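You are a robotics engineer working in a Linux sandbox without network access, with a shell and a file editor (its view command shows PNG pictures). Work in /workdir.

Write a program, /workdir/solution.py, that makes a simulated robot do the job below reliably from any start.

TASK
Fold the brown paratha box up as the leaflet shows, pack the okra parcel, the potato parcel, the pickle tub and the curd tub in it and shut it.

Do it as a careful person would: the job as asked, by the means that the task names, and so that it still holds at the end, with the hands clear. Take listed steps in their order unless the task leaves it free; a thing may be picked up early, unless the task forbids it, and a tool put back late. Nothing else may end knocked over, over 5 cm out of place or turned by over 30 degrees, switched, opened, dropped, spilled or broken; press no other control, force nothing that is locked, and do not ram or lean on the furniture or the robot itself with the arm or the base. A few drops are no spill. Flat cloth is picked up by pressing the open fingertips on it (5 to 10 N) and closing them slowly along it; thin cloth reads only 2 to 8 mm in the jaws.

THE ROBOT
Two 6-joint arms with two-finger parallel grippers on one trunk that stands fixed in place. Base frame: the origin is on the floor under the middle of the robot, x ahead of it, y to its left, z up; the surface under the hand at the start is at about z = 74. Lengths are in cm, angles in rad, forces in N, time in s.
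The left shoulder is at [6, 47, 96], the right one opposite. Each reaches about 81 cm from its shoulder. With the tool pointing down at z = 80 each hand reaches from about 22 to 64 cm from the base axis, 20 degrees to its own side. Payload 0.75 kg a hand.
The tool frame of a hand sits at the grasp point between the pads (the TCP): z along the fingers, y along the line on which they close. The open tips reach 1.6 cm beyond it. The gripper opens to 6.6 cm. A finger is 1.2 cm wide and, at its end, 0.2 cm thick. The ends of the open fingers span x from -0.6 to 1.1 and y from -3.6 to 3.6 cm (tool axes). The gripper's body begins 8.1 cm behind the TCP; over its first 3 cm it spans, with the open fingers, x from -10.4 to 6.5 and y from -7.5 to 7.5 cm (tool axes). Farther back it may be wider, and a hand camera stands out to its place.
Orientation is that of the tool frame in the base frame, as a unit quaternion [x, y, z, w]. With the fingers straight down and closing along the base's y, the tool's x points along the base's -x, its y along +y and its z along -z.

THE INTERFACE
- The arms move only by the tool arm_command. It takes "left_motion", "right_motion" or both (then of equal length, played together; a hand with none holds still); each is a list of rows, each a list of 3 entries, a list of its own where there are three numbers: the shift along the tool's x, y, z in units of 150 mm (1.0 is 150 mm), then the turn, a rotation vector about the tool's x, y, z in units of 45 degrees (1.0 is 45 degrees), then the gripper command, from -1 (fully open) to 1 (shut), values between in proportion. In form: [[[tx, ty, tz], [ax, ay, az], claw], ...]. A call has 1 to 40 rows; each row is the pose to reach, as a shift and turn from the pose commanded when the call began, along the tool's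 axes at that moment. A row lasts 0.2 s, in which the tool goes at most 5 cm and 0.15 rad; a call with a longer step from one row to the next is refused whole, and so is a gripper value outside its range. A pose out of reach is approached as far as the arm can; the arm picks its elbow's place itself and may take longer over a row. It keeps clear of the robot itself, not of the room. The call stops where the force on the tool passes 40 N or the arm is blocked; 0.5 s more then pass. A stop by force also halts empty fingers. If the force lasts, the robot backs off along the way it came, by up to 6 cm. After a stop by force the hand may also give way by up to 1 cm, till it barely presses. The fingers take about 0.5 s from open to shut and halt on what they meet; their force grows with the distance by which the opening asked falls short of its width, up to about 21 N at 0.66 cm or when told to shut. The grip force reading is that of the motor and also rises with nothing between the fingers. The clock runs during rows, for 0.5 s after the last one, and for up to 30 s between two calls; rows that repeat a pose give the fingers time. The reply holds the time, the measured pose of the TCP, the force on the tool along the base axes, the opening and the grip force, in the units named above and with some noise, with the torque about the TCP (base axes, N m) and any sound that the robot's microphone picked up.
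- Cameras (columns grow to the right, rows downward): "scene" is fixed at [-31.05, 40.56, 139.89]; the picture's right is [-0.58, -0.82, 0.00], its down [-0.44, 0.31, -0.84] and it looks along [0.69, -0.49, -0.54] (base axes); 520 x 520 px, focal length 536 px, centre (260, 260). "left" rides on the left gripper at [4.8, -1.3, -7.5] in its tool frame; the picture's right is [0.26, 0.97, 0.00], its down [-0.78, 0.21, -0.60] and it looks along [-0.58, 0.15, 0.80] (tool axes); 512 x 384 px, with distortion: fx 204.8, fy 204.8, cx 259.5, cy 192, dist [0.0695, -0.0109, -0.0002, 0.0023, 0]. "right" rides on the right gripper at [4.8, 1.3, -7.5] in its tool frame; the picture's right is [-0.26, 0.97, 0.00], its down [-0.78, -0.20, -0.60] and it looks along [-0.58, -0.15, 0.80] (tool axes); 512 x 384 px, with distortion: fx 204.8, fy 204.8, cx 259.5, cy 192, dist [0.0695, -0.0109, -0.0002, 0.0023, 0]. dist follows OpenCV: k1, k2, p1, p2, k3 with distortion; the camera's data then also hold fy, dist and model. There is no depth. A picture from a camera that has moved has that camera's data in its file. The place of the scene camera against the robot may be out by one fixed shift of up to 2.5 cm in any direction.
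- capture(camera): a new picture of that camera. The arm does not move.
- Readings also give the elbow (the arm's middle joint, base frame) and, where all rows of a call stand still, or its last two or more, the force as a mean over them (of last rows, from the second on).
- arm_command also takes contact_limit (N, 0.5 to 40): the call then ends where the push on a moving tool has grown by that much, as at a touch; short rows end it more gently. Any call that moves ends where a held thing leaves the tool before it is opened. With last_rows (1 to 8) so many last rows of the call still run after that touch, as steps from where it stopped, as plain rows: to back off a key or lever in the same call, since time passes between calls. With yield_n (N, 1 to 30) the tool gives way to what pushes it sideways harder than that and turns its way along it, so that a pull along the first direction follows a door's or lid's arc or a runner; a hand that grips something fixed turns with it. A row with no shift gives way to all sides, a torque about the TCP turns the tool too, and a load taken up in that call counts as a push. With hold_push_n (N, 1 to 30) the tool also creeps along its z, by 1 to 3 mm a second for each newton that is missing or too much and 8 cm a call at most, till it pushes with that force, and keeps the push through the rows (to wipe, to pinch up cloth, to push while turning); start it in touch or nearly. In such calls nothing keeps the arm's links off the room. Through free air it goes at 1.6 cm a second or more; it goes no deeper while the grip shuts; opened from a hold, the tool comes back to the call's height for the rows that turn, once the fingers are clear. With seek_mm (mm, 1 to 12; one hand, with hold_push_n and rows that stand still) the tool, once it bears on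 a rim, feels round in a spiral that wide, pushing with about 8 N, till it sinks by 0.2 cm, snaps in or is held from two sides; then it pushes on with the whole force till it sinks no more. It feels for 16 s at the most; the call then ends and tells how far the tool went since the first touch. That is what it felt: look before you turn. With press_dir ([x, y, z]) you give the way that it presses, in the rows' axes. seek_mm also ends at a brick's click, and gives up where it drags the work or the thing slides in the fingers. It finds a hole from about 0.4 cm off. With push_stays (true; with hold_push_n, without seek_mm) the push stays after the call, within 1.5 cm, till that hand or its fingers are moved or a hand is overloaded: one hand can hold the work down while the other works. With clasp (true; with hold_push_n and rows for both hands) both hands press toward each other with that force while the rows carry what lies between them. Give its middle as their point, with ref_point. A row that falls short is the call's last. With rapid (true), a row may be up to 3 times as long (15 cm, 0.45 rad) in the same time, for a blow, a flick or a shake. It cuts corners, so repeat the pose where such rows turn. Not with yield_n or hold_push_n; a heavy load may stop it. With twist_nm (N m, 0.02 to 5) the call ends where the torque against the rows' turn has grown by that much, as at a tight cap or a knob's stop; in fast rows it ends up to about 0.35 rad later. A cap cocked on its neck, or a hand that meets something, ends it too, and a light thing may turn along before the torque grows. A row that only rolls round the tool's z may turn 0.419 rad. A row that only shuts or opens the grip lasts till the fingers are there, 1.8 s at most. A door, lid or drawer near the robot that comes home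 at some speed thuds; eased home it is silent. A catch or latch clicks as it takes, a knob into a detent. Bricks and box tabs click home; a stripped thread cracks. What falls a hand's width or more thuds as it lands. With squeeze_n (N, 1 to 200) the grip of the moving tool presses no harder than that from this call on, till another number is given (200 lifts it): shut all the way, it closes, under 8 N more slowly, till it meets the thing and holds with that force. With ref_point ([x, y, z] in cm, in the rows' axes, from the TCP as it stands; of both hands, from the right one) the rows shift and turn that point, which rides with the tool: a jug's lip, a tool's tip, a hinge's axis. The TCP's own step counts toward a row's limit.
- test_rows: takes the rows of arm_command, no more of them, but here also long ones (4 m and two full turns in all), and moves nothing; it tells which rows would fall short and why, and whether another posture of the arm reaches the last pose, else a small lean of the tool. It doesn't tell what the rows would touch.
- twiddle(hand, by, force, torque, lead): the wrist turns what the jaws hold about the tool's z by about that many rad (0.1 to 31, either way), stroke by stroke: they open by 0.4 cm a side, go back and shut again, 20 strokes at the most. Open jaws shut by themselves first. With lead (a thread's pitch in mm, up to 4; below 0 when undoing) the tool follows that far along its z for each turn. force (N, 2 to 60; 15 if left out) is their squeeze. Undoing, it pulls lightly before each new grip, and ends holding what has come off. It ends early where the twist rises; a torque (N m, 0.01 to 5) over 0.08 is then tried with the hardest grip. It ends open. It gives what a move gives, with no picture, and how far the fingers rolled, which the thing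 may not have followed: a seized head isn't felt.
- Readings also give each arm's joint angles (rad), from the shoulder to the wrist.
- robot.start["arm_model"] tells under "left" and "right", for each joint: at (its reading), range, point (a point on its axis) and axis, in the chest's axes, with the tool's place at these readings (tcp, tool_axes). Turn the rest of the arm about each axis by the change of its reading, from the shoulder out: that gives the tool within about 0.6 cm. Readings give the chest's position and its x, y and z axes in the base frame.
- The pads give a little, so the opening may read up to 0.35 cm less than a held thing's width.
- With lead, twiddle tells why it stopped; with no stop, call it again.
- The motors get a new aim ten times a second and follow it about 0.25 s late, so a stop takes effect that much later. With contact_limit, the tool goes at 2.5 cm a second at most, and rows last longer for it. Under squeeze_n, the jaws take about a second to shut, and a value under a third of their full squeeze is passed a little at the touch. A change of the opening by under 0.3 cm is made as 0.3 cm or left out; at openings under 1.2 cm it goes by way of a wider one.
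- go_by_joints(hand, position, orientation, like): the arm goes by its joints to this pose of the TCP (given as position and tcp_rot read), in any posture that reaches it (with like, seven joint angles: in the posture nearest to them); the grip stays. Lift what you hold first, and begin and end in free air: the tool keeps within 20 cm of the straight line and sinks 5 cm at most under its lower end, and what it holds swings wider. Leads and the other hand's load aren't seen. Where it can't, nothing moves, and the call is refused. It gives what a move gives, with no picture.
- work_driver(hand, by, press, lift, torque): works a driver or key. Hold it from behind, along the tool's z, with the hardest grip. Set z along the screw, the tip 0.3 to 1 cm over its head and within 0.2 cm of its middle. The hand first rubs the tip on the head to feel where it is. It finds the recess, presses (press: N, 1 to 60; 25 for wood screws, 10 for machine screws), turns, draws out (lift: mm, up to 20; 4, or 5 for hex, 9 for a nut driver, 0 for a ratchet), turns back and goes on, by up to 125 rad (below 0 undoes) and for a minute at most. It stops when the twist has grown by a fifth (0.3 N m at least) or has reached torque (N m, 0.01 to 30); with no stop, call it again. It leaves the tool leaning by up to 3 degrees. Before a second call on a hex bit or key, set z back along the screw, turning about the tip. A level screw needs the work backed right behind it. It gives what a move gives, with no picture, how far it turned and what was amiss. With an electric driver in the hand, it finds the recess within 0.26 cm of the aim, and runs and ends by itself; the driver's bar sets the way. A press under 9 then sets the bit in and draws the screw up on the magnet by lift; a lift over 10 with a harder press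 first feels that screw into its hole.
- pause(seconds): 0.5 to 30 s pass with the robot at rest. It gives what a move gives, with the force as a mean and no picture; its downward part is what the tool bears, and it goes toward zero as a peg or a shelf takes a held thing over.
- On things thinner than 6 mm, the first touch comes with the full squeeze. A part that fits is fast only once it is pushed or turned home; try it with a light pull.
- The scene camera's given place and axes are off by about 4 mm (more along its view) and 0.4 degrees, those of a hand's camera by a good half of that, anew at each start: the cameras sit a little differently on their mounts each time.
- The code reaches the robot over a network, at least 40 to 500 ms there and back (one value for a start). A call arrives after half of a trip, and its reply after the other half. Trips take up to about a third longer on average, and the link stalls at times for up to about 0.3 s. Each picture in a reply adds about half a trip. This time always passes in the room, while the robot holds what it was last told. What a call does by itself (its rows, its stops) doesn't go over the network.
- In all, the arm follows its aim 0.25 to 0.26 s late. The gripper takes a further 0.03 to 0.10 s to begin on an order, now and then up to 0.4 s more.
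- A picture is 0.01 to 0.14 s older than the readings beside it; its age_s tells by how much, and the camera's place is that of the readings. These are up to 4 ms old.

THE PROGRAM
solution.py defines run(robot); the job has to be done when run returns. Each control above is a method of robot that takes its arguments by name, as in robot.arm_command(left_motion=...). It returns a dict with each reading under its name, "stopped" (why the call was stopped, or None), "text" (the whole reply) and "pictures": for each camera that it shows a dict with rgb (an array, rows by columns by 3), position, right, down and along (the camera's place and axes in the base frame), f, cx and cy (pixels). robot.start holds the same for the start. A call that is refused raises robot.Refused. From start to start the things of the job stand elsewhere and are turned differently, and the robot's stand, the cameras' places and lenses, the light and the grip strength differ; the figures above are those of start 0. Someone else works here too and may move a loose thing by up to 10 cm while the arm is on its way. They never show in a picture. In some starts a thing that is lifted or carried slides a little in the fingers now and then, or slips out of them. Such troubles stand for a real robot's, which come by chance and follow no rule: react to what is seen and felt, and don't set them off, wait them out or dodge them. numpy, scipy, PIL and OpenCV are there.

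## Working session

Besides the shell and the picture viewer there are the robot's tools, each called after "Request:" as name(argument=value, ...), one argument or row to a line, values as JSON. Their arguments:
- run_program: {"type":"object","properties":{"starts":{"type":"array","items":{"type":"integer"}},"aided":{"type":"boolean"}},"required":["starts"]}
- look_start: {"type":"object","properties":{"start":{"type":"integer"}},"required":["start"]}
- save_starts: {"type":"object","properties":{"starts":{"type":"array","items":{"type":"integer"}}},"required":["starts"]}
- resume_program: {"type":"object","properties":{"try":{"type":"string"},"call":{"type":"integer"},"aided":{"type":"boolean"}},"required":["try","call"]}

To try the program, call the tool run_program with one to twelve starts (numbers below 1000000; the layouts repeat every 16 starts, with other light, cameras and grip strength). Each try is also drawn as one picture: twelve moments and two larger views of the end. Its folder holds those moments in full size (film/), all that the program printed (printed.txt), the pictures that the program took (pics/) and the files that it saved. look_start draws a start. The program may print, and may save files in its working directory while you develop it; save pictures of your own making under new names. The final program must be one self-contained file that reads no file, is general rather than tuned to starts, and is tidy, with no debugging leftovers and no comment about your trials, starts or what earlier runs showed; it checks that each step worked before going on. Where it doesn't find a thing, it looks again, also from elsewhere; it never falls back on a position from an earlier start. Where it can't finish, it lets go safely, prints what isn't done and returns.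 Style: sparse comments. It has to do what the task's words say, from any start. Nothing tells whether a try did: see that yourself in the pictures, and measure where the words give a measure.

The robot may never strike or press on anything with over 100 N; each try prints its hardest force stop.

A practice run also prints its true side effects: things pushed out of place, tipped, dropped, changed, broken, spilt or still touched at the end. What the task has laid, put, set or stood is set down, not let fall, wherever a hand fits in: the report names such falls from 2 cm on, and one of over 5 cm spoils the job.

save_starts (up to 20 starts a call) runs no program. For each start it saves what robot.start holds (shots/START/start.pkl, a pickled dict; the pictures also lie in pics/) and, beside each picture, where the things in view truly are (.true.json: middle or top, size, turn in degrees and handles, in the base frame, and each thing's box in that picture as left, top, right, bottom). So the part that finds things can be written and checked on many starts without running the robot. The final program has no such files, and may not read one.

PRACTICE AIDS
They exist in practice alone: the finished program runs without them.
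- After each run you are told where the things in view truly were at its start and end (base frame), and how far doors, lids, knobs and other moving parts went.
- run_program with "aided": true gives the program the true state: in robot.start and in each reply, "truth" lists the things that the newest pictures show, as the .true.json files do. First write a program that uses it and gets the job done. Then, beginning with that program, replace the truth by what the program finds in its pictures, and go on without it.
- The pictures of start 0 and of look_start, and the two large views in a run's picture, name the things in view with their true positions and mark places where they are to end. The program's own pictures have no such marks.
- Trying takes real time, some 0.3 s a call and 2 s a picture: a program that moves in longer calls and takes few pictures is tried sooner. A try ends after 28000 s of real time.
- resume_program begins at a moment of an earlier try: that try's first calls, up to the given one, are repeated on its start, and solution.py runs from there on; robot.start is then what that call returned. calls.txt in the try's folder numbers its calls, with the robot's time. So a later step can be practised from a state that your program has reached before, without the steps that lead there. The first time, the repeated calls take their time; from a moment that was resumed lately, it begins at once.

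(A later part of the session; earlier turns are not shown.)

```bash
cd /workdir/src; cat rig.py; cat eyes.py; cat room.py
```

```text
class Trouble(Exception):
    """A step of the job did not work."""


class Rig:
    """Moves the hands along paths given as true poses in the base frame."""

    LEVER = np.array([45.0, 45.0, 35.0, 15.0, 25.0, 8.0])

    def __init__(self, robot):
        self.robot = robot
        self.reading, self.clicks, self.adrift = robot.start, 0, set(HANDS)
        self.arms = {hand: Arm(hand, robot.start) for hand in HANDS}
        self.opening = {hand: self.gap(hand) for hand in HANDS}
        self.aim, self.target, self.lead, self.load, self.sag = {}, {}, {}, {}, {}
        for hand in HANDS:
            self.give_up(hand)
            p, R = self.aim[hand]
            if np.linalg.norm(rotvec(R.T @ DOWN)) < 0.05:
                self.aim[hand] = p + 0.7 * UP, DOWN

    def give_up(self, hand):
        """The robot has dropped its aim and holds the hand where it is."""
        self.aim[hand], self.target[hand] = self.read_pose(hand), self.joints(hand)
        self.lead[hand] = -self.arms[hand].droop(self.target[hand])[0]
        self.load[hand], self.sag[hand] = np.zeros((2, 6))

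    def joints(self, hand):
        return np.array(self.reading[hand + "_joint angles"])[Arm.USED]

    def read_pose(self, hand):
        return np.array(self.reading[hand + "_position"]), self.arms[hand].forward(self.joints(hand))[1]

    def pose(self, hand):
        return self.arms[hand].corrected(self.joints(hand), *self.read_pose(hand))

    def goal(self, hand):
        return self.arms[hand].true_pose(self.target[hand])

    def gap(self, hand):
        return self.reading[hand + "_finger_gap"]

    def squeeze(self, hand):
        return self.reading[hand + "_finger_force"]

    def force(self, hand):
        return np.array(self.reading[hand + "_ft_force"])

    def look(self, camera):
        picture = dict(self.robot.capture(camera=camera)["pictures"][camera])
        picture["camera"] = camera
        if camera in HANDS:
            picture["joints"], picture["gap"] = self.joints(camera), self.gap(camera)
        return picture

    def last(self, hand, rows):
        return rows[-1] if rows else (self.target[hand], self.opening[hand], self.load[hand])

    def rows(self, hand, ways, step=3.5, turn=0.09, push=None, at=(0.4, 0, 1.55), after=()):
        """Joint angles, openings and loads, row by row, through (position, orientation[, opening]) waypoints."""
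        arm, (q, gap, load), out = self.arms[hand], self.last(hand, after), list(after)
        p, R = arm.true_pose(q)
        for number, way in enumerate(ways):
            p1, R1 = np.asarray(way[0], float), way[1]
            gap1 = way[2] if len(way) > 2 else gap
            w = rotvec(R.T @ R1)
            n = max(1, math.ceil(max(np.linalg.norm(p1 - p) / step, np.linalg.norm(w) / turn) - 1e-6))
            for k in range(1, n + 1):
                q = arm.joints_for(p + (p1 - p) * k / n, R @ rot(w * k / n), q)[0]
                wanted = np.zeros(6) if push is None else arm.give(q, push, np.asarray(at, float))
                load = load + (wanted - load) / (1 if number else n - k + 1)
                out.append((q, gap + (gap1 - gap) * k / n, load))
            p, R, gap = p1, R1, gap1
        return out

    def play(self, hand, rows, carrying=False, **options):
        """Sends rows, led a little to make up for the joints' friction; tells if they all ran."""
        arm, stuck = self.arms[hand], None
        while rows:
            (p0, R0), motion, passed = self.aim[hand], [], []
            p, R = p0, R0
            for number, (q, gap, load) in enumerate(rows):
                weight, friction = arm.droop(q)
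                lead = np.clip(self.lead[hand] + 6 * (q - self.target[hand]), -friction, friction)
                p1, R1 = arm.forward(q + weight + load + lead + self.sag[hand])
                w = rotvec(R.T @ R1)
                n = 1 + int(max(np.linalg.norm(p1 - p) / 4.9, np.linalg.norm(w) / 0.145))
                if len(motion) + n > 40:
                    break
                claw = 1.0 if gap <= 0 else float(np.clip((3.3 - gap) / 3.39, -1, 1))
                for s in np.arange(1, n + 1) / n:
                    motion.append([(R0.T @ (p + s * (p1 - p) - p0) / 15).tolist(),
                                   (rotvec(R0.T @ R @ rot(s * w)) * 4 / math.pi).tolist(), claw])
                    passed.append(number + 1)
                p, R = self.aim[hand] = p1, R1
                self.target[hand], self.opening[hand], self.load[hand], self.lead[hand] = q, gap, load, lead
            self.reading = self.robot.arm_command(**{hand + "_motion": motion}, **options)
            self.clicks += "".join(re.findall(r"heard:.*", self.reading["text"])).count("click")
            stop = re.search(r"stopped in row (\d+)(.*held thing left)?", self.reading["text"])
            if stop or hand + " hand out of reach" in self.reading["text"]:
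                self.adrift = set(HANDS)
            if stop and self.load[partner(hand)].any():
                self.aim[partner(hand)] = self.read_pose(partner(hand))
            if stop:
                rows = rows[passed[min(int(stop[1]), len(passed)) - 1] - 1:]
                self.opening[hand] = rows[0][1]
            if stop and stop[2] and not carrying:
                self.aim[hand] = self.read_pose(hand)
                rows, stuck = rows[len(rows) == stuck:], len(rows)
            elif self.reading["stopped"] or hand + " hand out of reach" in self.reading["text"]:
                self.give_up(hand)
                return False
            else:
                rows = rows[passed[-1]:]
        return True

    def move(self, hand, *ways, step=3.5, turn=0.09, push=None, at=(0.4, 0, 1.55), **options):
        return self.play(hand, self.rows(hand, ways, step, turn, push, at), **options)

    def grip(self, hand, gap, **options):
        return self.play(hand, [(self.target[hand], gap, self.load[hand])] * 3, **options)

    def go(self, hand, *ways, within=0.15, **options):
        """A move through free air that works off what friction and sag leave between the hand and its target."""
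        if not self.move(hand, *ways, **options):
            return False
        sag, offs = self.sag[hand], []
        for attempt in range(5):
            p, R = self.pose(hand)
            offs.append(np.linalg.norm(p - ways[-1][0]) + 8 * np.linalg.norm(rotvec(R.T @ ways[-1][1])))
            if attempt == 4 and offs[-1] > min(0.9, max(0.4, 0.8 * offs[0])):
                self.sag[hand] = sag
            if attempt == 4 or offs[-1] < 2 * within:
                break
            lack = self.target[hand] - self.joints(hand)
            lack = np.clip(lack, -0.03, 0.03) * (np.abs(lack) > 0.4 * within / self.LEVER)
            full = 0.85 * np.sign(lack) * self.arms[hand].droop(self.target[hand])[1]
            led = self.lead[hand] * full >= 0.8 * full ** 2
            self.lead[hand] = np.where(led, self.lead[hand], full)
            self.sag[hand] = np.clip(self.sag[hand] + led * lack, -0.035, 0.035)
            if not self.play(hand, [(self.target[hand], self.opening[hand], self.load[hand])]):
                return False
        return True

    def joint_rows(self, hand, p, R, gap, after=()):
        """A way through free air by the joints, which keeps the wrist from winding up; never lower than its ends."""
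        arm, q0, rows = self.arms[hand], self.last(hand, after)[0], list(after)
        q1 = arm.joints_for(np.asarray(p, float), R)[0]
        poses = [arm.forward(q0 + s * (q1 - q0)) for s in np.linspace(0, 1, 21)]
        n = math.ceil(20 * max(max(np.linalg.norm(b[0] - a[0]) / 4.2, np.linalg.norm(rotvec(a[1].T @ b[1])) / 0.12)
                               for a, b in zip(poses, poses[1:])) + 1e-6)
        low = min(poses[0][0][2], poses[-1][0][2])
        near = min(arm.off_trunk(*poses[0]), arm.off_trunk(*poses[-1]), 1)
        for k in range(1, n + 1):
            q = q0 + k / n * (q1 - q0)
            p, R = arm.forward(q)
            aside = np.maximum(vec(near - arm.off_trunk(p, R), 0, low - p[2]), 0)
            rows.append((arm.inverse(p + aside, R, q)[0], gap, np.zeros(6)))
        return rows

    def fly(self, hand, p, R, gap=FULL_GAP, over=0.0, **options):
        """Rises to the height `over`, travels and comes down again."""
        p0, R0 = self.goal(hand)
        self.sag[hand] = 0.6 * self.sag[hand]
        rows = self.rows(hand, [(vec(*p0[:2], over), R0)] if p0[2] < over - 0.5 else [])
        rows = self.joint_rows(hand, vec(*p[:2], max(over, p[2])), R, gap, rows)
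        arrived = self.play(hand, self.rows(hand, [(p, R)] if p[2] < over else [], after=rows), **options)
        if arrived and not options.get("carrying"):
            self.pin(hand)
        return arrived

    def pin(self, hand):
        """Rows count from the robot's own aim, which a stop shifts; this sets it outright."""
        if hand not in self.adrift or self.load[partner(hand)].any():
            return
        self.sag[hand] = np.zeros(6)
        q = self.target[hand] + self.arms[hand].droop(self.target[hand])[0] + self.lead[hand]
        p, R = self.arms[hand].forward(q)
        try:
            self.reading = self.robot.go_by_joints(hand=hand, position=p.tolist(), orientation=Rotation.from_matrix(R).as_quat().tolist(),
                                                   like=np.insert(q, 2, 0).tolist())
        except self.robot.Refused:
            return
        self.aim[hand] = p, R
        self.adrift.remove(hand)

    def park(self, hand, over=0.0):
        place = vec(30, 38 if hand == "left" else -52, 102)
        return np.linalg.norm(self.goal(hand)[0] - place) < 2 or self.fly(hand, place, DOWN, over=over)


class Eyes:
    """Keeps track of the box with the hand cameras, and learns from the flat blank where the hands truly are."""

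    SPREAD = np.repeat([0.08, 0.08, 0.01, 0.7, 0.005, 0.3], 3)

    def __init__(self, rig):
        self.rig, self.card = rig, Card()
        self.tints = {hand: np.zeros((100, 100)) for hand in HANDS}

    def view(self, hand):
        view, (p, R) = View(self.rig.look(hand), self.rig.arms[hand], self.tints[hand]), self.rig.pose(partner(hand))
        view.overlook(p + Room.HAND @ R.T)
        return view

    @staticmethod
    def facing(p, target, roll):
        """The orientation at p that has the target in the clear part of the picture."""
        return axes(target - p, rot_z(math.radians(roll))[:, 1]) @ rot_y(0.2)

    def find_blank(self):
        views = [self.view(hand) for hand in HANDS[::-1]]
        self.card.state[:2] = 38, -20
        self.card.state = self.card.search(views, self.card.state, 70, 35)

    def stations(self, hand, count, variant):
        """Poses from which to look at the blank, as unlike each other as may be, in a short tour."""
        rig, target = self.rig, self.card.at(0, -4 if hand == "right" else 6)
        options = []
        for x, y, z, roll in itertools.product((27, 34, 41), range(-21, 43, 7), (91, 101), range(-90, 91, 45)):
            p = vec(x, target[1] + y, z)
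            R = self.facing(p, target, roll)
            q = rig.arms[hand].joints_for(p, R)[0]
            if rig.arms[hand].slack(p, R) > 0.5 and abs(q[3]) < 1.4 and R[2, 2] < -0.62:
                options.append((p, R, q * (2, 2, 2, 1, 1, 0.6)))
        if len(options) < count:
            raise Trouble("the %s hand cannot get a good look at the blank" % hand)
        joints = np.array([q for _, _, q in options])
        chosen = [np.linalg.norm(joints - joints.mean(0), axis=1).argsort()[4 * variant]]
        while len(chosen) < count:
            chosen.append(np.linalg.norm(joints[:, None] - joints[chosen], axis=2).min(1).argmax())
        tour = [chosen.pop(0)]
        while chosen:
            tour.append(chosen.pop(np.linalg.norm(joints[chosen] - joints[tour[-1]], axis=1).argmin()))
        return [options[k][:2] for k in tour]

    def sighting(self, view):
        """The blank's edge points in a picture whose camera may be off by some degrees."""
        card = self.card
        spread = np.r_[3, 3, 2, 0.1, 0.1, 0.1, np.zeros(len(card.hinges))]
        fits = [card.refine([view], state, spread, (24, 18, 12, 8, 5, 3, 2, 2))
                for state in (card.state, card.search([view], card.state, 30, 13))]
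        state, points, share = max(fits, key=lambda fit: card.score(view, fit[0]))
        return (view, *points) if share > 0.7 and len(points[0]) > 80 else None

    def adjust(self, sightings):
        """Fits the arms' errors and the blank's place to the sightings; tells if they agree."""
        card, arms = self.card, list(self.rig.arms.values())
        spread = np.r_[self.SPREAD, self.SPREAD, 20, 20, 1]

        def state(x):
            return card.state + x[36:] @ np.eye(len(card.state))[[0, 1, 5]]

        def misfit(x):
            points, parts = card.placed(card.edge_panel, card.edge, state(x)), [x / spread]
            for view, which, goal, normals in sightings:
                view.place(x[:36].reshape(2, 18)[arms.index(view.arm)])
                parts.append(((view.project(points[which]) - goal) * normals).sum(1) * 10 / math.sqrt(len(which)))
            return parts

        fit = least_squares(lambda x: np.concatenate(misfit(x)), np.r_[arms[0].error, arms[1].error, 0, 0, 0],
                            x_scale=np.minimum(spread, 1), max_nfev=15, ftol=1e-4)
        misfits = [np.linalg.norm(part) for part in misfit(fit.x)]
        agree = misfits[0] < 7.5 and max(misfits) < 12
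        if agree:
            arms[0].error, arms[1].error, card.state = fit.x[:18], fit.x[18:36], state(fit.x)
        return agree

    def calibrate(self):
        """Has each hand look at the blank from all round; begins anew if the blank was moved meanwhile."""
        rig = self.rig
        for attempt in range(3):
            for arm in rig.arms.values():
                arm.error = np.zeros(18)
            self.find_blank()
            sightings, views = [], []
            for hand in HANDS[::-1]:
                rig.park(partner(hand))
                seen = 0
                for p, R in self.stations(hand, 9, attempt):
                    rig.fly(hand, p, R)
                    views.append(self.view(hand))
                    sighting = self.sighting(views[-1])
                    views[-1].slim()
                    if sighting and self.adjust(sightings + [sighting]):
                        sightings.append(sighting)
                        seen += 1
                if seen < 7:
                    break
            else:
                for view in views:
                    view.place()
                return views
        raise Trouble("the hand cameras did not see the blank well enough")


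class Room:
    """A map of the table: its near edge, and how far each place is from what stands on it."""

    CELLS = np.mgrid[0:101, -100:61, TABLE:TABLE + 1].transpose(1, 2, 3, 0)[:, :, 0]
    HAND = np.array([(x, y, z) for x, y in ((-10.4, 0), (6.5, 0), (2.5, 7.5), (2.5, -7.5), (-2.5, 7.5), (-2.5, -7.5)) for z in (-8.1, -12)]
                    + [(0.4, 3.5, 1.6), (0.4, -3.5, 1.6), (0.4, 5, -3), (0.4, -5, -3)])

    def __init__(self, views, card):
        seen, bare, brown = (sum(view.sample(getattr(view, kind), view.project(self.CELLS)) > 0.5 for view in views)
                             for kind in ("clear", "bare", "evidence"))
        table = bare > 0.3 * seen
        under = card.hidden((self.CELLS - UP).reshape(-1, 3), card.at(0, 0, 1e4), card.state).reshape(seen.shape)
        free = table | ((cv2.dilate(np.uint8(under), np.ones((5, 5))) > 0) & (bare + brown > 0.5 * seen))
        self.edge = np.median(cv2.medianBlur(np.uint8(free), 3)[:, 30:130].argmax(0))
        free[:int(self.edge) + 3] = True
        free = cv2.morphologyEx(cv2.medianBlur(np.uint8(free), 3), cv2.MORPH_CLOSE, np.ones((3, 3)))
        free = cv2.morphologyEx(free, cv2.MORPH_OPEN, np.ones((5, 5))) > 0
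        self.distance = np.where(free, distance_transform_edt(free) - 0.5, 0.5 - distance_transform_edt(~free))

    def clearance(self, points):
        """Above the tray's rim, takes things to rise from their outline no more steeply than the leaflet's stand."""
        level = map_coordinates(self.distance, [points[..., 0], points[..., 1] + 100], order=1, mode="nearest")
        height = points[..., 2] - TABLE
        return (level + 0.73 * np.clip(3 * (height - 1.3), 0, height)).min(-1)

    def hand_slack(self, arm, p, R):
        points = p[..., None, :] + self.HAND @ R.swapaxes(-1, -2)
        backed = np.where(points[..., 2] < TABLE + 0.6, points[..., 0] - self.edge - 1, np.inf).min(-1)
        inboard = 77 - np.abs(p[..., 1] - arm.hand * R[..., 1, 2])
        return np.minimum.reduce([arm.slack(p, R, True), self.clearance(points) - 0.5, backed, inboard])

    def box_slack(self, points):
        off_trunk = np.where(points[..., 2] > TABLE + 0.7, points[..., 0] - TRUNK - 1.2, np.inf).min(-1)
        return np.minimum.reduce([self.clearance(points) - 0.5, off_trunk, points[..., 0].mean(-1) - self.edge - 3.5])
```

```bash
cd /workdir/src; cat see.py; cat probes/shut.py; cat dbg.py; cat tidy.py; cat u1.py
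```

```text
def box_panels():
    """name: (parent, point on the hinge, direction in which it lies flat, outline), in the axes of the box floor."""
    def both(*half):
        return list(half) + [(-x, y) for x, y in half[::-1]]

    panels = {
        "floor": (None, (0, 0), (0, 0), both((9.6, -9.95), (9.6, 9.95))),
        "front wall": ("floor", (0, 9.95), (0, 1), both((9.55, 9.95), (9.55, 15.15))),
        "wall top": ("front wall", (0, 15.15), (0, 1), both((9.24, 15.15), (9.24, 15.6))),
        "inner wall": ("wall top", (0, 15.6), (0, 1), both((9.24, 15.6), (9.24, 20.69))),
        "back wall": ("floor", (0, -9.95), (0, -1), both((9.55, -15.23), (9.55, -9.95))),
        "lid": ("back wall", (0, -15.23), (0, -1), both((9.24, -34.45), (9.24, -15.23))),
        "lid flap": ("lid", (0, -34.45), (0, -1), both((7.7, -38.94), (9.0, -34.45))),
    }
    for s, side in ((1, "left"), (-1, "right")):
        def mirrored(*points):
            return [(s * x, y) for x, y in points][::s]

        panels[side + " side"] = ("floor", (9.6 * s, 0), (s, 0), mirrored((9.6, -9.7), (14.79, -9.7), (14.79, 9.7), (9.6, 9.7)))
        panels[side + " front ear"] = (side + " side", (0, 9.7), (0, 1),
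                                       mirrored((9.8, 9.7), (14.79, 9.7), (14.79, 13.5), (13.67, 15.71), (9.8, 15.71)))
        panels[side + " back ear"] = (side + " side", (0, -9.7), (0, -1),
                                      mirrored((9.8, -15.45), (13.67, -15.45), (14.79, -13.5), (14.79, -9.7), (9.8, -9.7)))
        panels[side + " lid wing"] = ("lid", (9.24 * s, 0), (s, 0), mirrored(
            (9.24, -34.04), (13.76, -32.22), (13.76, -20.6), (12.16, -17.66), (10.56, -16.04), (9.24, -15.65)))
    return panels


class Card:
    """The box as hinged panels. Its state is x, y, lift, two tilts and the heading, then each hinge's angle."""

    PANELS = box_panels()
    NAMES = list(PANELS)

    def __init__(self):
        self.state, self.locked = np.zeros(5 + len(self.NAMES)), []
        self.hinges = [(self.NAMES.index(parent), vec(*point, 0), np.cross(vec(*out, 0), UP))
                       for parent, point, out, _ in self.PANELS.values() if parent]
        self.outlines = [np.array([(x, y, 0.0) for x, y in panel[3]]) for panel in self.PANELS.values()]
        self.bounds = np.zeros((len(self.NAMES), 6, 3))
        edges, faces = [], []
        for k, corners in enumerate(self.outlines):
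            for j, (a, b) in enumerate(zip(corners, np.roll(corners, -1, 0))):
                along, length = unit(b - a), np.linalg.norm(b - a)
                self.bounds[k, j] = along[1], -along[0], along[0] * a[1] - along[1] * a[0]
                hinged = [i for i, (parent, point, axis) in enumerate(self.hinges, 1) if k in (i, parent)
                          and np.linalg.norm(np.cross(a - point, axis)) + np.linalg.norm(np.cross(b - point, axis)) < 0.05]
                if hinged in ([], [k]):
                    edges += [(k, bool(hinged), *(a + s * along), *along) for s in np.arange(0.3, length - 0.2, 0.5)]
            grid = np.mgrid[-15:15:1.0, -39:21:1.0, 1:2].reshape(3, -1).T + (0.5, 0.3, 0)
            faces += [(k, x, y, 0) for x, y, _ in grid[(grid @ self.bounds[k, :len(corners)].T < -0.4).all(1)]]
        edges += [(0, 0, s * x, 9.51, 0, 1, 0, 0) for s in (1, -1) for x in np.arange(4, 7, 0.5)]
        edges, faces = np.array(edges), np.array(faces)
        tabs = (edges[:, 3] > 20.68) & (np.abs(np.abs(edges[:, 2]) - 5.35) < 1.75)
        edges[tabs, 3] += 0.2
        self.edge_panel, self.creased, self.edge, self.tangent = edges[:, 0].astype(int), edges[:, 1] > 0, edges[:, 2:5], edges[:, 5:]
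        self.face_panel, self.face = faces[:, 0].astype(int), faces[:, 1:]

    def index(self, name):
        return 5 + self.NAMES.index(name)

    def __getitem__(self, name):
        return math.degrees(self.state[self.index(name)])

    def __setitem__(self, name, angle):
        self.state[self.index(name)] = math.radians(angle)

    @property
    def centre(self):
        return vec(*self.state[:2], TABLE)

    @property
    def heading(self):
        return wrap(self.state[5])

    def at(self, x, y, z=0.0):
        return self.centre + self.towards(x, y, z)

    def towards(self, x, y, z=0.0):
        return rot_z(self.heading) @ vec(x, y, z)

    @property
    def place(self):
        return vec(*self.state[:2], self.heading)

    def posed(self, place=None, angles=()):
        """A copy of the box at another place (x, y, heading) or with other angles."""
        other = copy.copy(self)
        other.state = self.state.copy()
        other.state[[0, 1, 5]] = self.place if place is None else place
        for name in angles:
            other[name] = angles[name]
        return other

    def rim(self):
        return self.placed(self.edge_panel[::4], self.edge[::4])

    def frames(self, state=None):
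        state = self.state if state is None else state
        R, t = [rot((state[3], state[4], 0)) @ rot_z(state[5])], [state[:3] + (0, 0, TABLE + 0.1)]
        for (parent, point, axis), angle in zip(self.hinges, state[6:]):
            R.append(R[parent] @ rot(axis * angle))
            t.append(t[parent] + (R[parent] - R[-1]) @ point)
        return np.array(R), np.array(t)

    def placed(self, panel, points, state=None):
        R, t = self.frames(state)
        return np.einsum("...ij,...j->...i", R[panel], points) + t[panel]

    def hidden(self, points, eye, state):
        R, t = self.frames(state)
        a, b = np.einsum("kij,ki->kj", R, eye - t)[:, None], (points - t[:, None]) @ R
        hit = a + (b - a) * (a[..., 2:] / (a[..., 2:] - b[..., 2:] + 1e-12))
        hit[..., 2] = 1
        inside = (hit @ self.bounds.transpose(0, 2, 1) <= 1e-9).all(2)
        return (inside & (a[..., 2] * b[..., 2] < 0) & (np.abs(b[..., 2]) > 0.12)).any(0)

    def outline_in(self, view, state, least=0.5):
        """The edge points in view, with those of creases bent by `least`: which they are, their pixels and normals,
        and the pixels that each stands for."""
        points = self.placed(self.edge_panel, self.edge, state)
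        pixels = view.project(points)
        along = view.project(self.placed(self.edge_panel, self.edge + 0.5 * self.tangent, state)) - pixels
        length = np.linalg.norm(along, axis=1) + 1e-9
        seen = (view.sample(view.clear, pixels) > 0.5) & (points[:, 0] > TRUNK + 0.5)
        seen &= ~(self.creased & (np.abs(state[5 + self.edge_panel]) < least))
        seen[seen] = ~self.hidden(points[seen], view.p, state)
        return np.flatnonzero(seen), pixels[seen], along[seen, ::-1] * (1, -1) / length[seen, None], length[seen]

    def score(self, view, state):
        """How well a state explains the picture: edges where it has them, and card where its faces are."""
        which, pixels, normals, length = self.outline_in(view, state, 0.17)
        edge = view.edge_profile(pixels, normals, vec(-1.2, 0, 1.2)).max(1)
        edge = edge ** 2 / (edge ** 2 + 0.04 ** 2)
        bent = np.where(self.creased[which], np.clip(3 * np.abs(state[5 + self.edge_panel[which]]) - 0.5, 0, 1), 1)
        crowd = np.zeros(np.add(view.clear.shape, 2) // 2, np.float32)
        np.add.at(crowd, tuple(np.round(pixels[:, ::-1].T / 2).astype(int)), length * bent)
        length = length / np.maximum(view.sample(cv2.GaussianBlur(crowd, (7, 7), 1.2), pixels / 2) / np.maximum(length, 6) / 0.11, 1)
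        gain = bent * (edge - np.where(self.creased[which], 0.34, 0.4))
        return gain @ length + 4 * np.minimum(view.card_at(self.placed(self.face_panel, self.face, state)), 0).sum()

    def matches(self, view, state, window):
        """The picture's edges near those of the box: the points, where they are seen, the normals and the weights."""
        which, pixels, normals, _ = self.outline_in(view, state)
        offsets = np.linspace(-window, window, int(4 * window) + 1)
        profile = view.edge_profile(pixels, normals, offsets)
        best = (profile / (1 + (offsets / window) ** 2)).argmax(1)
        strength = profile[np.arange(len(best)), best]
        found = (strength > 0.03) & (best > 0) & (best < len(offsets) - 1)
        return which, pixels + offsets[best, None] * normals, normals, found * np.minimum(strength / 0.08, 1)

    def misfit(self, view, state, which, goal, normals):
        return ((view.project(self.placed(self.edge_panel[which], self.edge[which], state)) - goal) * normals).sum(1)

    def refine(self, views, state, spread, windows, first=None):
        """Draws the edges onto those of the pictures; `spread` tells how far each part of the state may be off `first`.
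        Also gives the points found in the last picture, and their share."""
        free, first = np.flatnonzero(spread), state if first is None else first
        for window in windows:
            matches = [self.matches(view, state, window) for view in views]
            error, *moved = [np.concatenate([self.misfit(view, state + d, *match[:3]) for view, match in zip(views, matches)])
                             for d in [0, *1e-4 * np.eye(len(state))[free]]]
            slopes, scale = (moved - error).T / 1e-4, max(0.7, window / 4)
            prior, step = (4 * scale / spread[free]) ** 2, np.zeros(len(free))
            for k in range(6):
                weight = np.concatenate([match[3] for match in matches]) / (1 + ((error + slopes @ step) / scale / (1 + 2 / 2 ** k)) ** 2)
                step = -np.linalg.solve(slopes.T * weight @ slopes + np.diag(prior), slopes.T * weight @ error + prior * (state - first)[free])
            state = state.copy()
            state[free] += step
        *points, weight = matches[-1]
        good = (np.abs(self.misfit(views[-1], state, *points)) < 1.2) & (weight > 0)
        return state, [part[good] for part in points], good.sum() / max(len(good), 1)

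    def search(self, views, state, turn, reach):
        """The place where the card's outline, cast on the table, covers most of the brown in the pictures."""
        cell, half = 0.5, 90
        size = half + int(reach / cell)
        grid = np.mgrid[-size:size + 1, -size:size + 1, 0:1].reshape(3, -1).T * cell + (state[0], state[1], TABLE)
        brown = sum(view.card_at(grid) for view in views).reshape(2 * size + 1, -1)
        best, eye = (-np.inf, state), views[0].p
        for angle in np.radians(np.arange(-turn, turn + 1, 2.5)):
            trial = state + angle * np.eye(len(state))[5]
            shadow = np.zeros((2 * half + 1,) * 2, np.float32)
            for k, corners in enumerate(self.outlines):
                rays = self.placed(k, corners, trial) - eye
                cast = eye + rays * ((TABLE - eye[2]) / np.minimum(rays[:, 2:], -3))
                cv2.fillConvexPoly(shadow, np.round((cast[:, 1::-1] - state[1::-1]) / cell + half).astype(np.int32), 1.0)
            _, top, _, (j, i) = cv2.minMaxLoc(cv2.matchTemplate(brown.astype(np.float32), shadow, cv2.TM_CCORR))
            if top > best[0]:
                trial[:2] += (vec(i, j) + half - size) * cell
                best = top, trial
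        return best[1]

    def hunt(self, view, state):
        """A few places nearby at which the edges in view fall well on edges of the picture."""
        which, _, normals, _ = (part[::2] for part in self.outline_in(view, state))
        maps = view.edge_maps(8)
        kind = np.round(np.arctan2(normals[:, 1], normals[:, 0]) / math.pi * 8).astype(int) % 8
        points = self.placed(self.edge_panel[which], self.edge[which], state) - state[:3]
        shifts, turns = np.mgrid[-10:10.1:0.5, -10:10.1:0.5, 0:1].transpose(1, 2, 3, 0), np.arange(-0.3, 0.31, 0.05)
        scores = []
        for turn in turns:
            pixels = np.clip(view.project(state[:3] + points @ rot_z(-turn) + shifts), 0, np.subtract(maps.shape[:0:-1], 1)).astype(int)
            scores.append(maps[kind, pixels[..., 1], pixels[..., 0]].sum(-1))
        scores = np.array(scores)
        peaks = np.argwhere(scores == maximum_filter(scores, 5))
        best = peaks[np.argsort(-scores[tuple(peaks.T)])[:6]]
        return [state + np.append(shifts[i, j, 0, :2], turns[k]) @ np.eye(len(state))[[0, 1, 5]] for k, i, j in best]

    def merit(self, views, state):
        """The score of a state, less what it costs to differ from what was expected."""
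        doubt = 35 * np.minimum(np.abs(state - self.state)[6:], 0.4).sum() + 4 * min(np.linalg.norm((state - self.state)[:2]), 4)
        return sum(self.score(view, state) for view in views) - doubt

    def scan(self, views, state, name, low, high):
        trials = np.tile(state, (len(range(low, high + 1, 4)) + 1, 1))
        trials[1:, self.index(name)] = np.radians(range(low, high + 1, 4))
        return max(trials, key=lambda trial: self.merit(views, trial))

    def track(self, views, unsure):
        """Updates the state from pictures; `unsure` gives the range of each hinge that has been worked on.
        Returns the share of the edges in the last picture that were found."""
        spread = np.r_[3, 3, 0, 0, 0, 0.2, np.full(len(self.hinges), 0.03)]
        spread[[self.index(name) for name in self.locked]] = 0
        spread[[self.index(name) for name in unsure]] = 0.12
        placing, results = spread * (np.arange(len(spread)) < 6), []

        def settle(start):
            if any(np.abs(start - result[3]).max() < 0.1 for result in results):
                return
            state = start
            for _ in range(2 if unsure else 1):
                for name, (low, high) in unsure.items():
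                    state = self.scan(views, state, name, low, high)
                first = np.where(np.abs(state - self.state) < 0.2, self.state, state)
                state, _, share = self.refine(views, state, spread, (7, 4, 3, 2), first)
            results.append((self.merit(views, state), share, state, start))

        for windows in ((7, 5), (20, 14, 9, 5)):
            settle(self.refine(views, self.state, placing, windows)[0])
        if max(result[:2] for result in results)[1] < 0.93:
            settle(self.refine(views, self.search(views[-1:], self.state, 30, 13), placing, (14, 9, 5))[0])
            found = [self.refine(views, state, placing, (7, 5))[0] for state in self.hunt(views[-1], self.state)]
            for state in sorted(found, key=lambda state: -self.merit(views, state))[:2]:
                settle(state)
        state = max(results, key=lambda result: result[0])[2]
        self.state, _, share = self.refine(views[-1:], state, placing / 10, (3, 2))
        return share


class View:
    """A picture of a hand's camera, rid of its distortion, with the camera's true place."""

    FINGERS = ([(194, 166), (200, 180), (160, 383), (0, 383), (0, 246)], [(328, 132), (511, 138), (511, 383), (462, 383), (328, 150)])

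    def __init__(self, picture, arm, tints):
        self.arm, self.joints = arm, picture["joints"]
        u, _, vt = np.linalg.svd(np.column_stack([picture["right"], picture["down"], picture["along"]]))
        self.read = np.array(picture["position"], float), u @ vt
< truncated lines 262-301 >
...(self):
        """Keeps only what the map of the table is made of."""
        self.rgb = self.tensor = self.colours = None

    def place(self, error=None):
        self.p, self.R = self.arm.camera(self.joints, *self.read, error)

    def project(self, points):
        q = (points - self.p) @ self.R
        return np.where(q[..., 2:] > 1, q[..., :2] / np.maximum(q[..., 2:], 1) * self.focal + self.middle, -1e3)

    def cast(self, pixels, height):
        """Where the rays through these pixels meet a level plane."""
        flat = (np.asarray(pixels, float) - self.middle) / self.focal
        rays = np.concatenate([flat, np.ones_like(flat[..., :1])], -1) @ self.R.T
        return self.p + rays * (height - self.p[2]) / np.minimum(rays[..., 2:], -1e-3)

    @staticmethod
    def sample(image, pixels):
        return map_coordinates(image, [pixels[..., 1], pixels[..., 0]], np.float32, order=1)

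    def card_at(self, points):
        """1 where card is seen, -1 where something else is, and 0 where the robot is in the way."""
        return self.sample(self.evidence, self.project(points)) * (points[..., 0] > TRUNK + 0.5)

    def edge_maps(self, count):
        """For each of some directions, how much each pixel speaks for an edge across it nearby."""
        maps = []
        for x, y in map(polar, np.arange(count) * 180 / count):
            power = np.float32(x * x * self.tensor[0] + 2 * x * y * self.tensor[1] + y * y * self.tensor[2])
            edge = cv2.GaussianBlur(cv2.dilate(power / (power + 0.04 ** 2), np.ones((3, 3))), (0, 0), 1.5)
            maps.append((edge - 0.35) * self.clear)
        return np.array(maps)

    def edge_profile(self, pixels, normals, offsets):
        along = pixels[:, None] + offsets[:, None] * normals[:, None]
        xx, xy, yy = (self.sample(image, along) for image in self.tensor)
        x, y = normals[:, :1], normals[:, 1:]
        return np.sqrt(np.maximum(x * x * xx + 2 * x * y * xy + y * y * yy, 0))


def run(robot):
    global SPY
    import glob
    SPY = Spy(robot); job = SPY.job = Job(SPY)
    n, place = {1738: (212, (45.96, -28.64, -0.425))}[min([1738], key=lambda t: abs(t - robot.start["time"]))]
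    errors, job.eyes.tints, _, edge, dist = pickle.load(open("/workdir/v/rec85_%d.pkl" % n, "rb"))
    for h in HANDS: job.rig.arms[h].error = errors[h]
    room = Room.__new__(Room); room.edge, room.distance = edge, dist
    card = job.eyes.card; card.state[[0, 1, 5]] = place; card.locked = Roll.LOCKS
    for name in card.NAMES[1:]: card[name] = 90
    card["back wall"], card["lid"], card["lid flap"] = 22, 0, 60
    job.shop = Shop(job.rig, job.eyes, room)
    Shut.tries = TRIES
    try:
        job.shut()
    except Exception as e:
        log("FAIL", repr(e), traceback.format_exc())
    log("END")


import sys, types, pickle, os, time as _time, traceback
np.set_printoptions(precision=2, suppress=True, linewidth=250)
_log = open("log.txt", "w", buffering=1)
def log(*a):
    print(*a, file=_log)
_STD = ("stops so far", "time", "left_", "right_", "left j", "right j", "chest")
_short = lambda k: "".join(w[0] for w in k.split())
class Spy:
    def __init__(s, robot):
        s.robot, s.start, s.Refused, s.calls, s.truth, s.rig, s.unsure = robot, robot.start, robot.Refused, 0, {}, None, ()
        s.take(robot.start); s.shown, s.until = {}, 1e9
    def take(s, r):
        for t in r.get("truth") or []:
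            s.truth[t["name"].replace("brown paratha box ", "")] = dict(t, call=s.calls)
    def brief(s):
        b = s.truth.get("brown paratha box")
        if not b: return ""
        return "| %s %.0f %s " % (b["centre"], (b["yaw"] % 360) - 180, b["tilt"] or "") + " ".join("%s=%.0f" % (_short(k), t["now"]) for k, t in sorted(s.truth.items()) if "now" in t and abs(t["now"]) > 0.9 and t["call"] == s.calls)
    def moved(s):
        out = ""
        for k, t in s.truth.items():
            if "now" not in t and "centre" in t and k != "brown paratha box":
                v = np.r_[t["centre"], t.get("yaw", 0) / 15, t.get("tilt", 0) / 15]
                if k in s.shown and np.abs(v - s.shown[k]).max() > 0.15: out += " MOVED %s %s y%.0f t%.0f" % (k, t["centre"], t.get("yaw", 0), t.get("tilt", 0))
                if k not in s.shown or np.abs(v - s.shown[k]).max() > 0.15: s.shown[k] = v
        return out
    def __getattr__(s, name):
        def call(**kw):
            r = getattr(s.robot, name)(**kw)
            s.calls += 1; s.take(r)
            if name == "arm_command" and s.rig:
                rig = s.rig; rig.reading = r
                h = "left" if "left_motion" in kw else "right"
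                extra = [l[:110] for l in r["text"].split("\n") if not l.startswith(_STD)]
                p, R = rig.pose(h); g, G = rig.goal(h)
                log(s.calls, "t%.1f" % r["time"], h[0], len(kw[h + "_motion"]), "at", p, "err", p - g, np.degrees(rotvec(R @ G.T)).round(1), "F", rig.force(h), "gap", rig.gap(h), r[h + "_finger_force"], *extra, s.brief() + s.moved())
            return r
        return call
SPY = None
def after(cls, name):
    def deco(f):
        old = getattr(cls, name)
        def new(self, *a, **k):
            out = old(self, *a, **k); f(self, out, *a, **k); return out
        setattr(cls, name, new)
    return deco
def before(cls, name):
    def deco(f):
        old = getattr(cls, name)
        def new(self, *a, **k):
            f(self, *a, **k); return old(self, *a, **k)
        setattr(cls, name, new)
    return deco
def true_state(card):
    T = SPY.truth; s = card.state.copy()
    if "brown paratha box" not in T: return s
    b = T["brown paratha box"]
    s[:2] = b["centre"][:2]; s[5] = wrap(math.radians(b["yaw"] + 180))
    for n in card.NAMES[1:]:
        if n in T: s[card.index(n)] = math.radians(T[n].get("now", 0))
    return s
def compare(card, *tag):
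    s = true_state(card); e = card.state - s
    log("SEE", SPY.calls, *tag, card.state[:2], "%.0f" % math.degrees(card.heading), "err", e[:2], "%.1f" % math.degrees(wrap(e[5])),
        " ".join("%s=%.0f/%.0f" % (_short(n), card[n], math.degrees(s[card.index(n)])) for n in card.NAMES[1:] if abs(wrap(e[card.index(n)])) > 0.09 or n in getattr(SPY, "unsure", ())))
@after(Rig, "__init__")
def _(rig, out, robot): SPY.rig = rig
@after(Rig, "look")
def _(rig, pic, camera):
    ok, jpg = cv2.imencode(".png", np.asarray(pic["rgb"], np.uint8))
    pickle.dump(dict(pic=dict(pic, rgb=jpg), truth=SPY.truth, error={h: a.error for h, a in rig.arms.items()}, state=SPY.eyes.card.state.copy(), unsure=dict(SPY.job.shop.unsure) if SPY.job.shop else {}, locked=SPY.eyes.card.locked, tints=SPY.eyes.tints[camera].astype(np.float32) if camera in HANDS else None), open("p%04d.pkl" % SPY.calls, "wb"))
@after(Eyes, "__init__")
def _(eyes, out, rig): SPY.eyes = eyes
@after(Eyes, "sighting")
def _(eyes, s, view):
    if not s: log("CAL no sighting", SPY.calls)
@after(Eyes, "adjust")
def _(eyes, ok, S):
    if not ok or len(S) > 15: log("CAL", SPY.calls, len(S), ok)
@after(Eyes, "calibrate")
def _(eyes, out):
    compare(eyes.card, "calibrated")
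def name_of(w): return getattr(w, "title", type(w).__name__)
@after(Shop, "track")
def _(shop, share, hand):
    SPY.unsure = tuple(shop.unsure); compare(shop.card, hand[0] + str(len(shop.views)), "share %.2f" % share)
@after(Shop, "plan")
def _(shop, plan, work):
    b, s, m = shop.rate(work, shop.card.place[None])
    log("PLAN", SPY.calls, name_of(work), "here", work.options[b[0]], "slack %.1f room %.1f" % (s[0], shop.room_for(work.shapes, shop.card.place[None])[0]), *(("->", plan[1] * (1, 1, 57.3), plan[2]) if plan else ()))
@before(Shop, "withdraw")
def _(shop, *a): log("BALK", SPY.calls, traceback.format_exc().strip().split("\n")[-6:-2])
import random
@after(Fold, "take")
def _(w, out, k, rest): log("TAKE", SPY.calls, w.name, "rest %.0f inside %.1f depth %.2f" % (rest, *out), "skew", k.skew)
@after(Fold, "pick")
def _(w, out, k, rest): log("TAKE", SPY.calls, w.name, "rest %.0f inside %.1f depth %.2f" % (rest, *out), "skew", k.skew, "pick sq %.1f" % w.rig.squeeze(w.hand))
@after(Fold, "swing")
def _(w, out, *a): log("BEND", SPY.calls, "to %.0f" % out)
@after(Pack, "recheck")
def _(w, *a): SPY.unsure = (); compare(w.card, "recheck share 0.00")
@after(Fold, "bend")
def _(w, out, *a): log("BEND", SPY.calls, "to %.0f" % out)
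@before(Shop, "hover")
def _(shop, *a):
    if shop.rig.reading["time"] > SPY.until: SPY.until = 1e9; raise Trouble("time is up")
@before(Pack, "fetch")
def _(w, *a):
    if w.rig.reading["time"] > SPY.until: SPY.until = 1e9; raise Trouble("time is up")
@after(Pack, "route")
def _(w, r, item): log("ROUTE", SPY.calls, r[0].name, r[1], r[2], r[3] * (1, 1, 1, 57.3), r[4] * (1, 1, 1, 57.3))
@after(Pack, "sight")
def _(w, ok, item, view, near, reach):
    t = SPY.truth.get(item.name)
    if t and (ok or reach < 20):
        e = item.place[:3] - vec(*t["centre"][:2], t["foot_top_z"][0]) if ok else ""
        log("ITEM", SPY.calls, item.name, ok, "%.2f" % item.score, t["centre"], "err", e, "%.0f" % math.degrees(wrap(2 * (item.place[3] - math.radians(t["yaw"]))) / 2) if ok and "parcel" in item.name else "")
@after(Pack, "bring")
def _(w, ok, hand, item, *a): log("BRING", SPY.calls, item.name, ok, w.rig.gap(hand))
BUDGET = dict(survey=400, sides=420, ears=280, inner_wall=220, front_wall=170, roll=300, lid_flaps=520, back_ears=130, back_wall=250, pack=520, shut=220)
def save(job, k):
    robot, job.rig.robot = job.rig.robot, None
    views, job.shop.views = job.shop.views, []
    pickle.dump((dict(job.__dict__, steps=None), SPY.calls, SPY.truth), open("ck%d.pkl" % k, "wb"))
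    job.rig.robot, job.shop.views = robot, views
    log("CK", k, "call", SPY.calls, "t %.0f" % job.rig.reading["time"], "real %.0f" % (_time.time() - _T0), "next", job.steps[k].__name__ if k < len(job.steps) else "")
_T0 = _time.time()
_m = sys.modules["sol"] = types.ModuleType("sol")
for _n, _c in list(globals().items()):
    if isinstance(_c, type) and _c.__module__ == Rig.__module__ and _c is not Rig or _c is Rig: setattr(_m, _n, _c)
for _c in vars(_m).values():
    if isinstance(_c, type): _c.__module__ = "sol"
def drive(robot, last=99, resume=None):
    global SPY
    SPY = Spy(robot); job = SPY.job = Job(SPY); first = 0
    if robot.start["time"] > 5:
        import glob
        for f in glob.glob("/workdir/runs/%s/ck*.pkl" % resume):
            d, calls, truth = pickle.load(open(f, "rb"))
            if abs(d["rig"].reading["time"] - robot.start["time"]) < 6 and np.abs(d["rig"].joints("right") - job.rig.joints("right")).max() < 0.01:
                first = int(re.search(r"ck(\d+)", f)[1]); job.__dict__.update(d, steps=job.steps)
                job.rig.robot, job.rig.reading, SPY.calls, SPY.rig, SPY.eyes = SPY, robot.start, calls, job.rig, job.eyes
                SPY.truth = dict(truth, **SPY.truth); break
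        else: log("FAIL no checkpoint"); return
    for k in range(first, min(last, len(job.steps))):
        SPY.until = job.rig.reading["time"] + BUDGET[job.steps[k].__name__]
        try:
            job.steps[k]()
        except Exception as e:
            log("FAIL", SPY.calls, job.steps[k].__name__, repr(e))
            if not isinstance(e, Trouble): log(traceback.format_exc())
            if not job.shop: return
            job.shop.withdraw()
        save(job, k + 1)
        if job.rig.reading["time"] > 2800: break
    log("END")
"""Rebuilds the program's views of a tidy run from its saved pictures."""
from lib import *
from PIL import Image
class Ghost:
    def __init__(s, n): s.start = pickle.load(open(f"/workdir/shots/{n}/start.pkl", "rb"))
def axes_of(p):
    u, _, vt = np.linalg.svd(np.column_stack([p["right"], p["down"], p["along"]])); return u @ vt
def pictures(run, n, rig):
    mounts = {}
    for h in HANDS:
        pic = rig.robot.start["pictures"][h]; p, R = rig.arms[h].forward(np.array(rig.robot.start[h + "_joint angles"])[Arm.USED])
        mounts[h] = R.T @ (np.array(pic["position"]) - p), R.T @ axes_of(pic)
    fs = sorted(glob.glob(f"/workdir/runs/{run:03d}_start{n}/pics/*t.png"), key=lambda f: int(os.path.basename(f).split("_")[0]))
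    out = []
    for f in fs:
        k, h = os.path.basename(f)[:-4].split("_")
        if int(k) == 0: continue
        pic = json.load(open(f[:-3] + "json")); R = axes_of(pic) @ mounts[h][1].T
        pic.update(file=f, k=int(k), camera=h, joints=rig.arms[h].inverse(np.array(pic["position"]) - R @ mounts[h][0], R)[0])
        out.append(pic)
    return out
def view(E, pic):
    return View(dict(pic, rgb=np.asarray(Image.open(pic["file"]).convert("RGB"))), E.rig.arms[pic["camera"]], E.tints[pic["camera"]])
def recover(run, n):
    cache = f"/workdir/v/rec{run}_{n}.pkl"
    rig = Rig(Ghost(n)); E = Eyes(rig); P = pictures(run, n, rig)
    if os.path.exists(cache):
        errors, E.tints, E.card.state, edge, dist = pickle.load(open(cache, "rb"))
        for h in HANDS: rig.arms[h].error = errors[h]
    else:
        E.card.state[:2] = 38, -20
        E.card.state = E.card.search([view(E, p) for p in P[:2]], E.card.state, 70, 35)
        S, V = [], []
        for p in P[2:20]:
            V.append(view(E, p)); s = E.sighting(V[-1])
            if s and E.adjust(S + [s]): S.append(s)
        for v in V: v.place()
        room = Room(V, E.card); edge, dist = room.edge, room.distance
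        for p in P[20:-16]: view(E, p)
        print("calibrated", len(S), E.card.place)
        pickle.dump(({h: rig.arms[h].error for h in HANDS}, E.tints, E.card.state, edge, dist), open(cache, "wb"))
    room = Room.__new__(Room); room.edge, room.distance = edge, dist
    return rig, E, P, room
def show(card, *tag):
    print(*tag, card.place * (1, 1, 57.3), " ".join("%s=%.0f" % ("".join(w[0] for w in n.split()), card[n]) for n in card.NAMES[1:] if n not in card.locked))
def packed(card, place):
    card.state[[0, 1, 5]] = place; card.locked = Roll.LOCKS
    for n in card.NAMES[1:]: card[n] = 90
    card["back wall"], card["lid"], card["lid flap"] = 20, -2, 60
from tidy import *
for n, place, ks in ((212, (50.5, -26, -0.42), (969, 975, 977, 988, 990)), (777778, (34, -24, 0.33), (890, 898, 900, 912, 914))):
    rig, E, P, room = recover(85, n); card = E.card; K = {p["k"]: p for p in P}; ims = []
    packed(card, place)
    v = view(E, K[ks[0]])
    for _ in range(2): share = card.track([v], {"back wall": (0, 60), "lid": (-30, 30), "lid flap": (40, 100)})
    show(card, n, "before", share); ims.append(draw(card, v, scale=1.2))
    card.state[:2] += card.towards(0, 2)[:2]
    for pair, lowest, guess in ((ks[1:3], 84, (90, 52)), (ks[3:], 0, (90, 90))):
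        card["back wall"], card["lid"] = guess
        if lowest == 0: card["lid flap"] = 86
        V = []
        for k in pair:
            V.append(view(E, K[k])); share = card.track(V, dict(Shut.LOOSE, **{"back wall": (lowest, 96)})); show(card, n, k, "%.2f" % share)
        ims += [draw(card, v, scale=1.2) for v in V]
    sheet(ims, 3, f"/workdir/v/m{n}.png")
```

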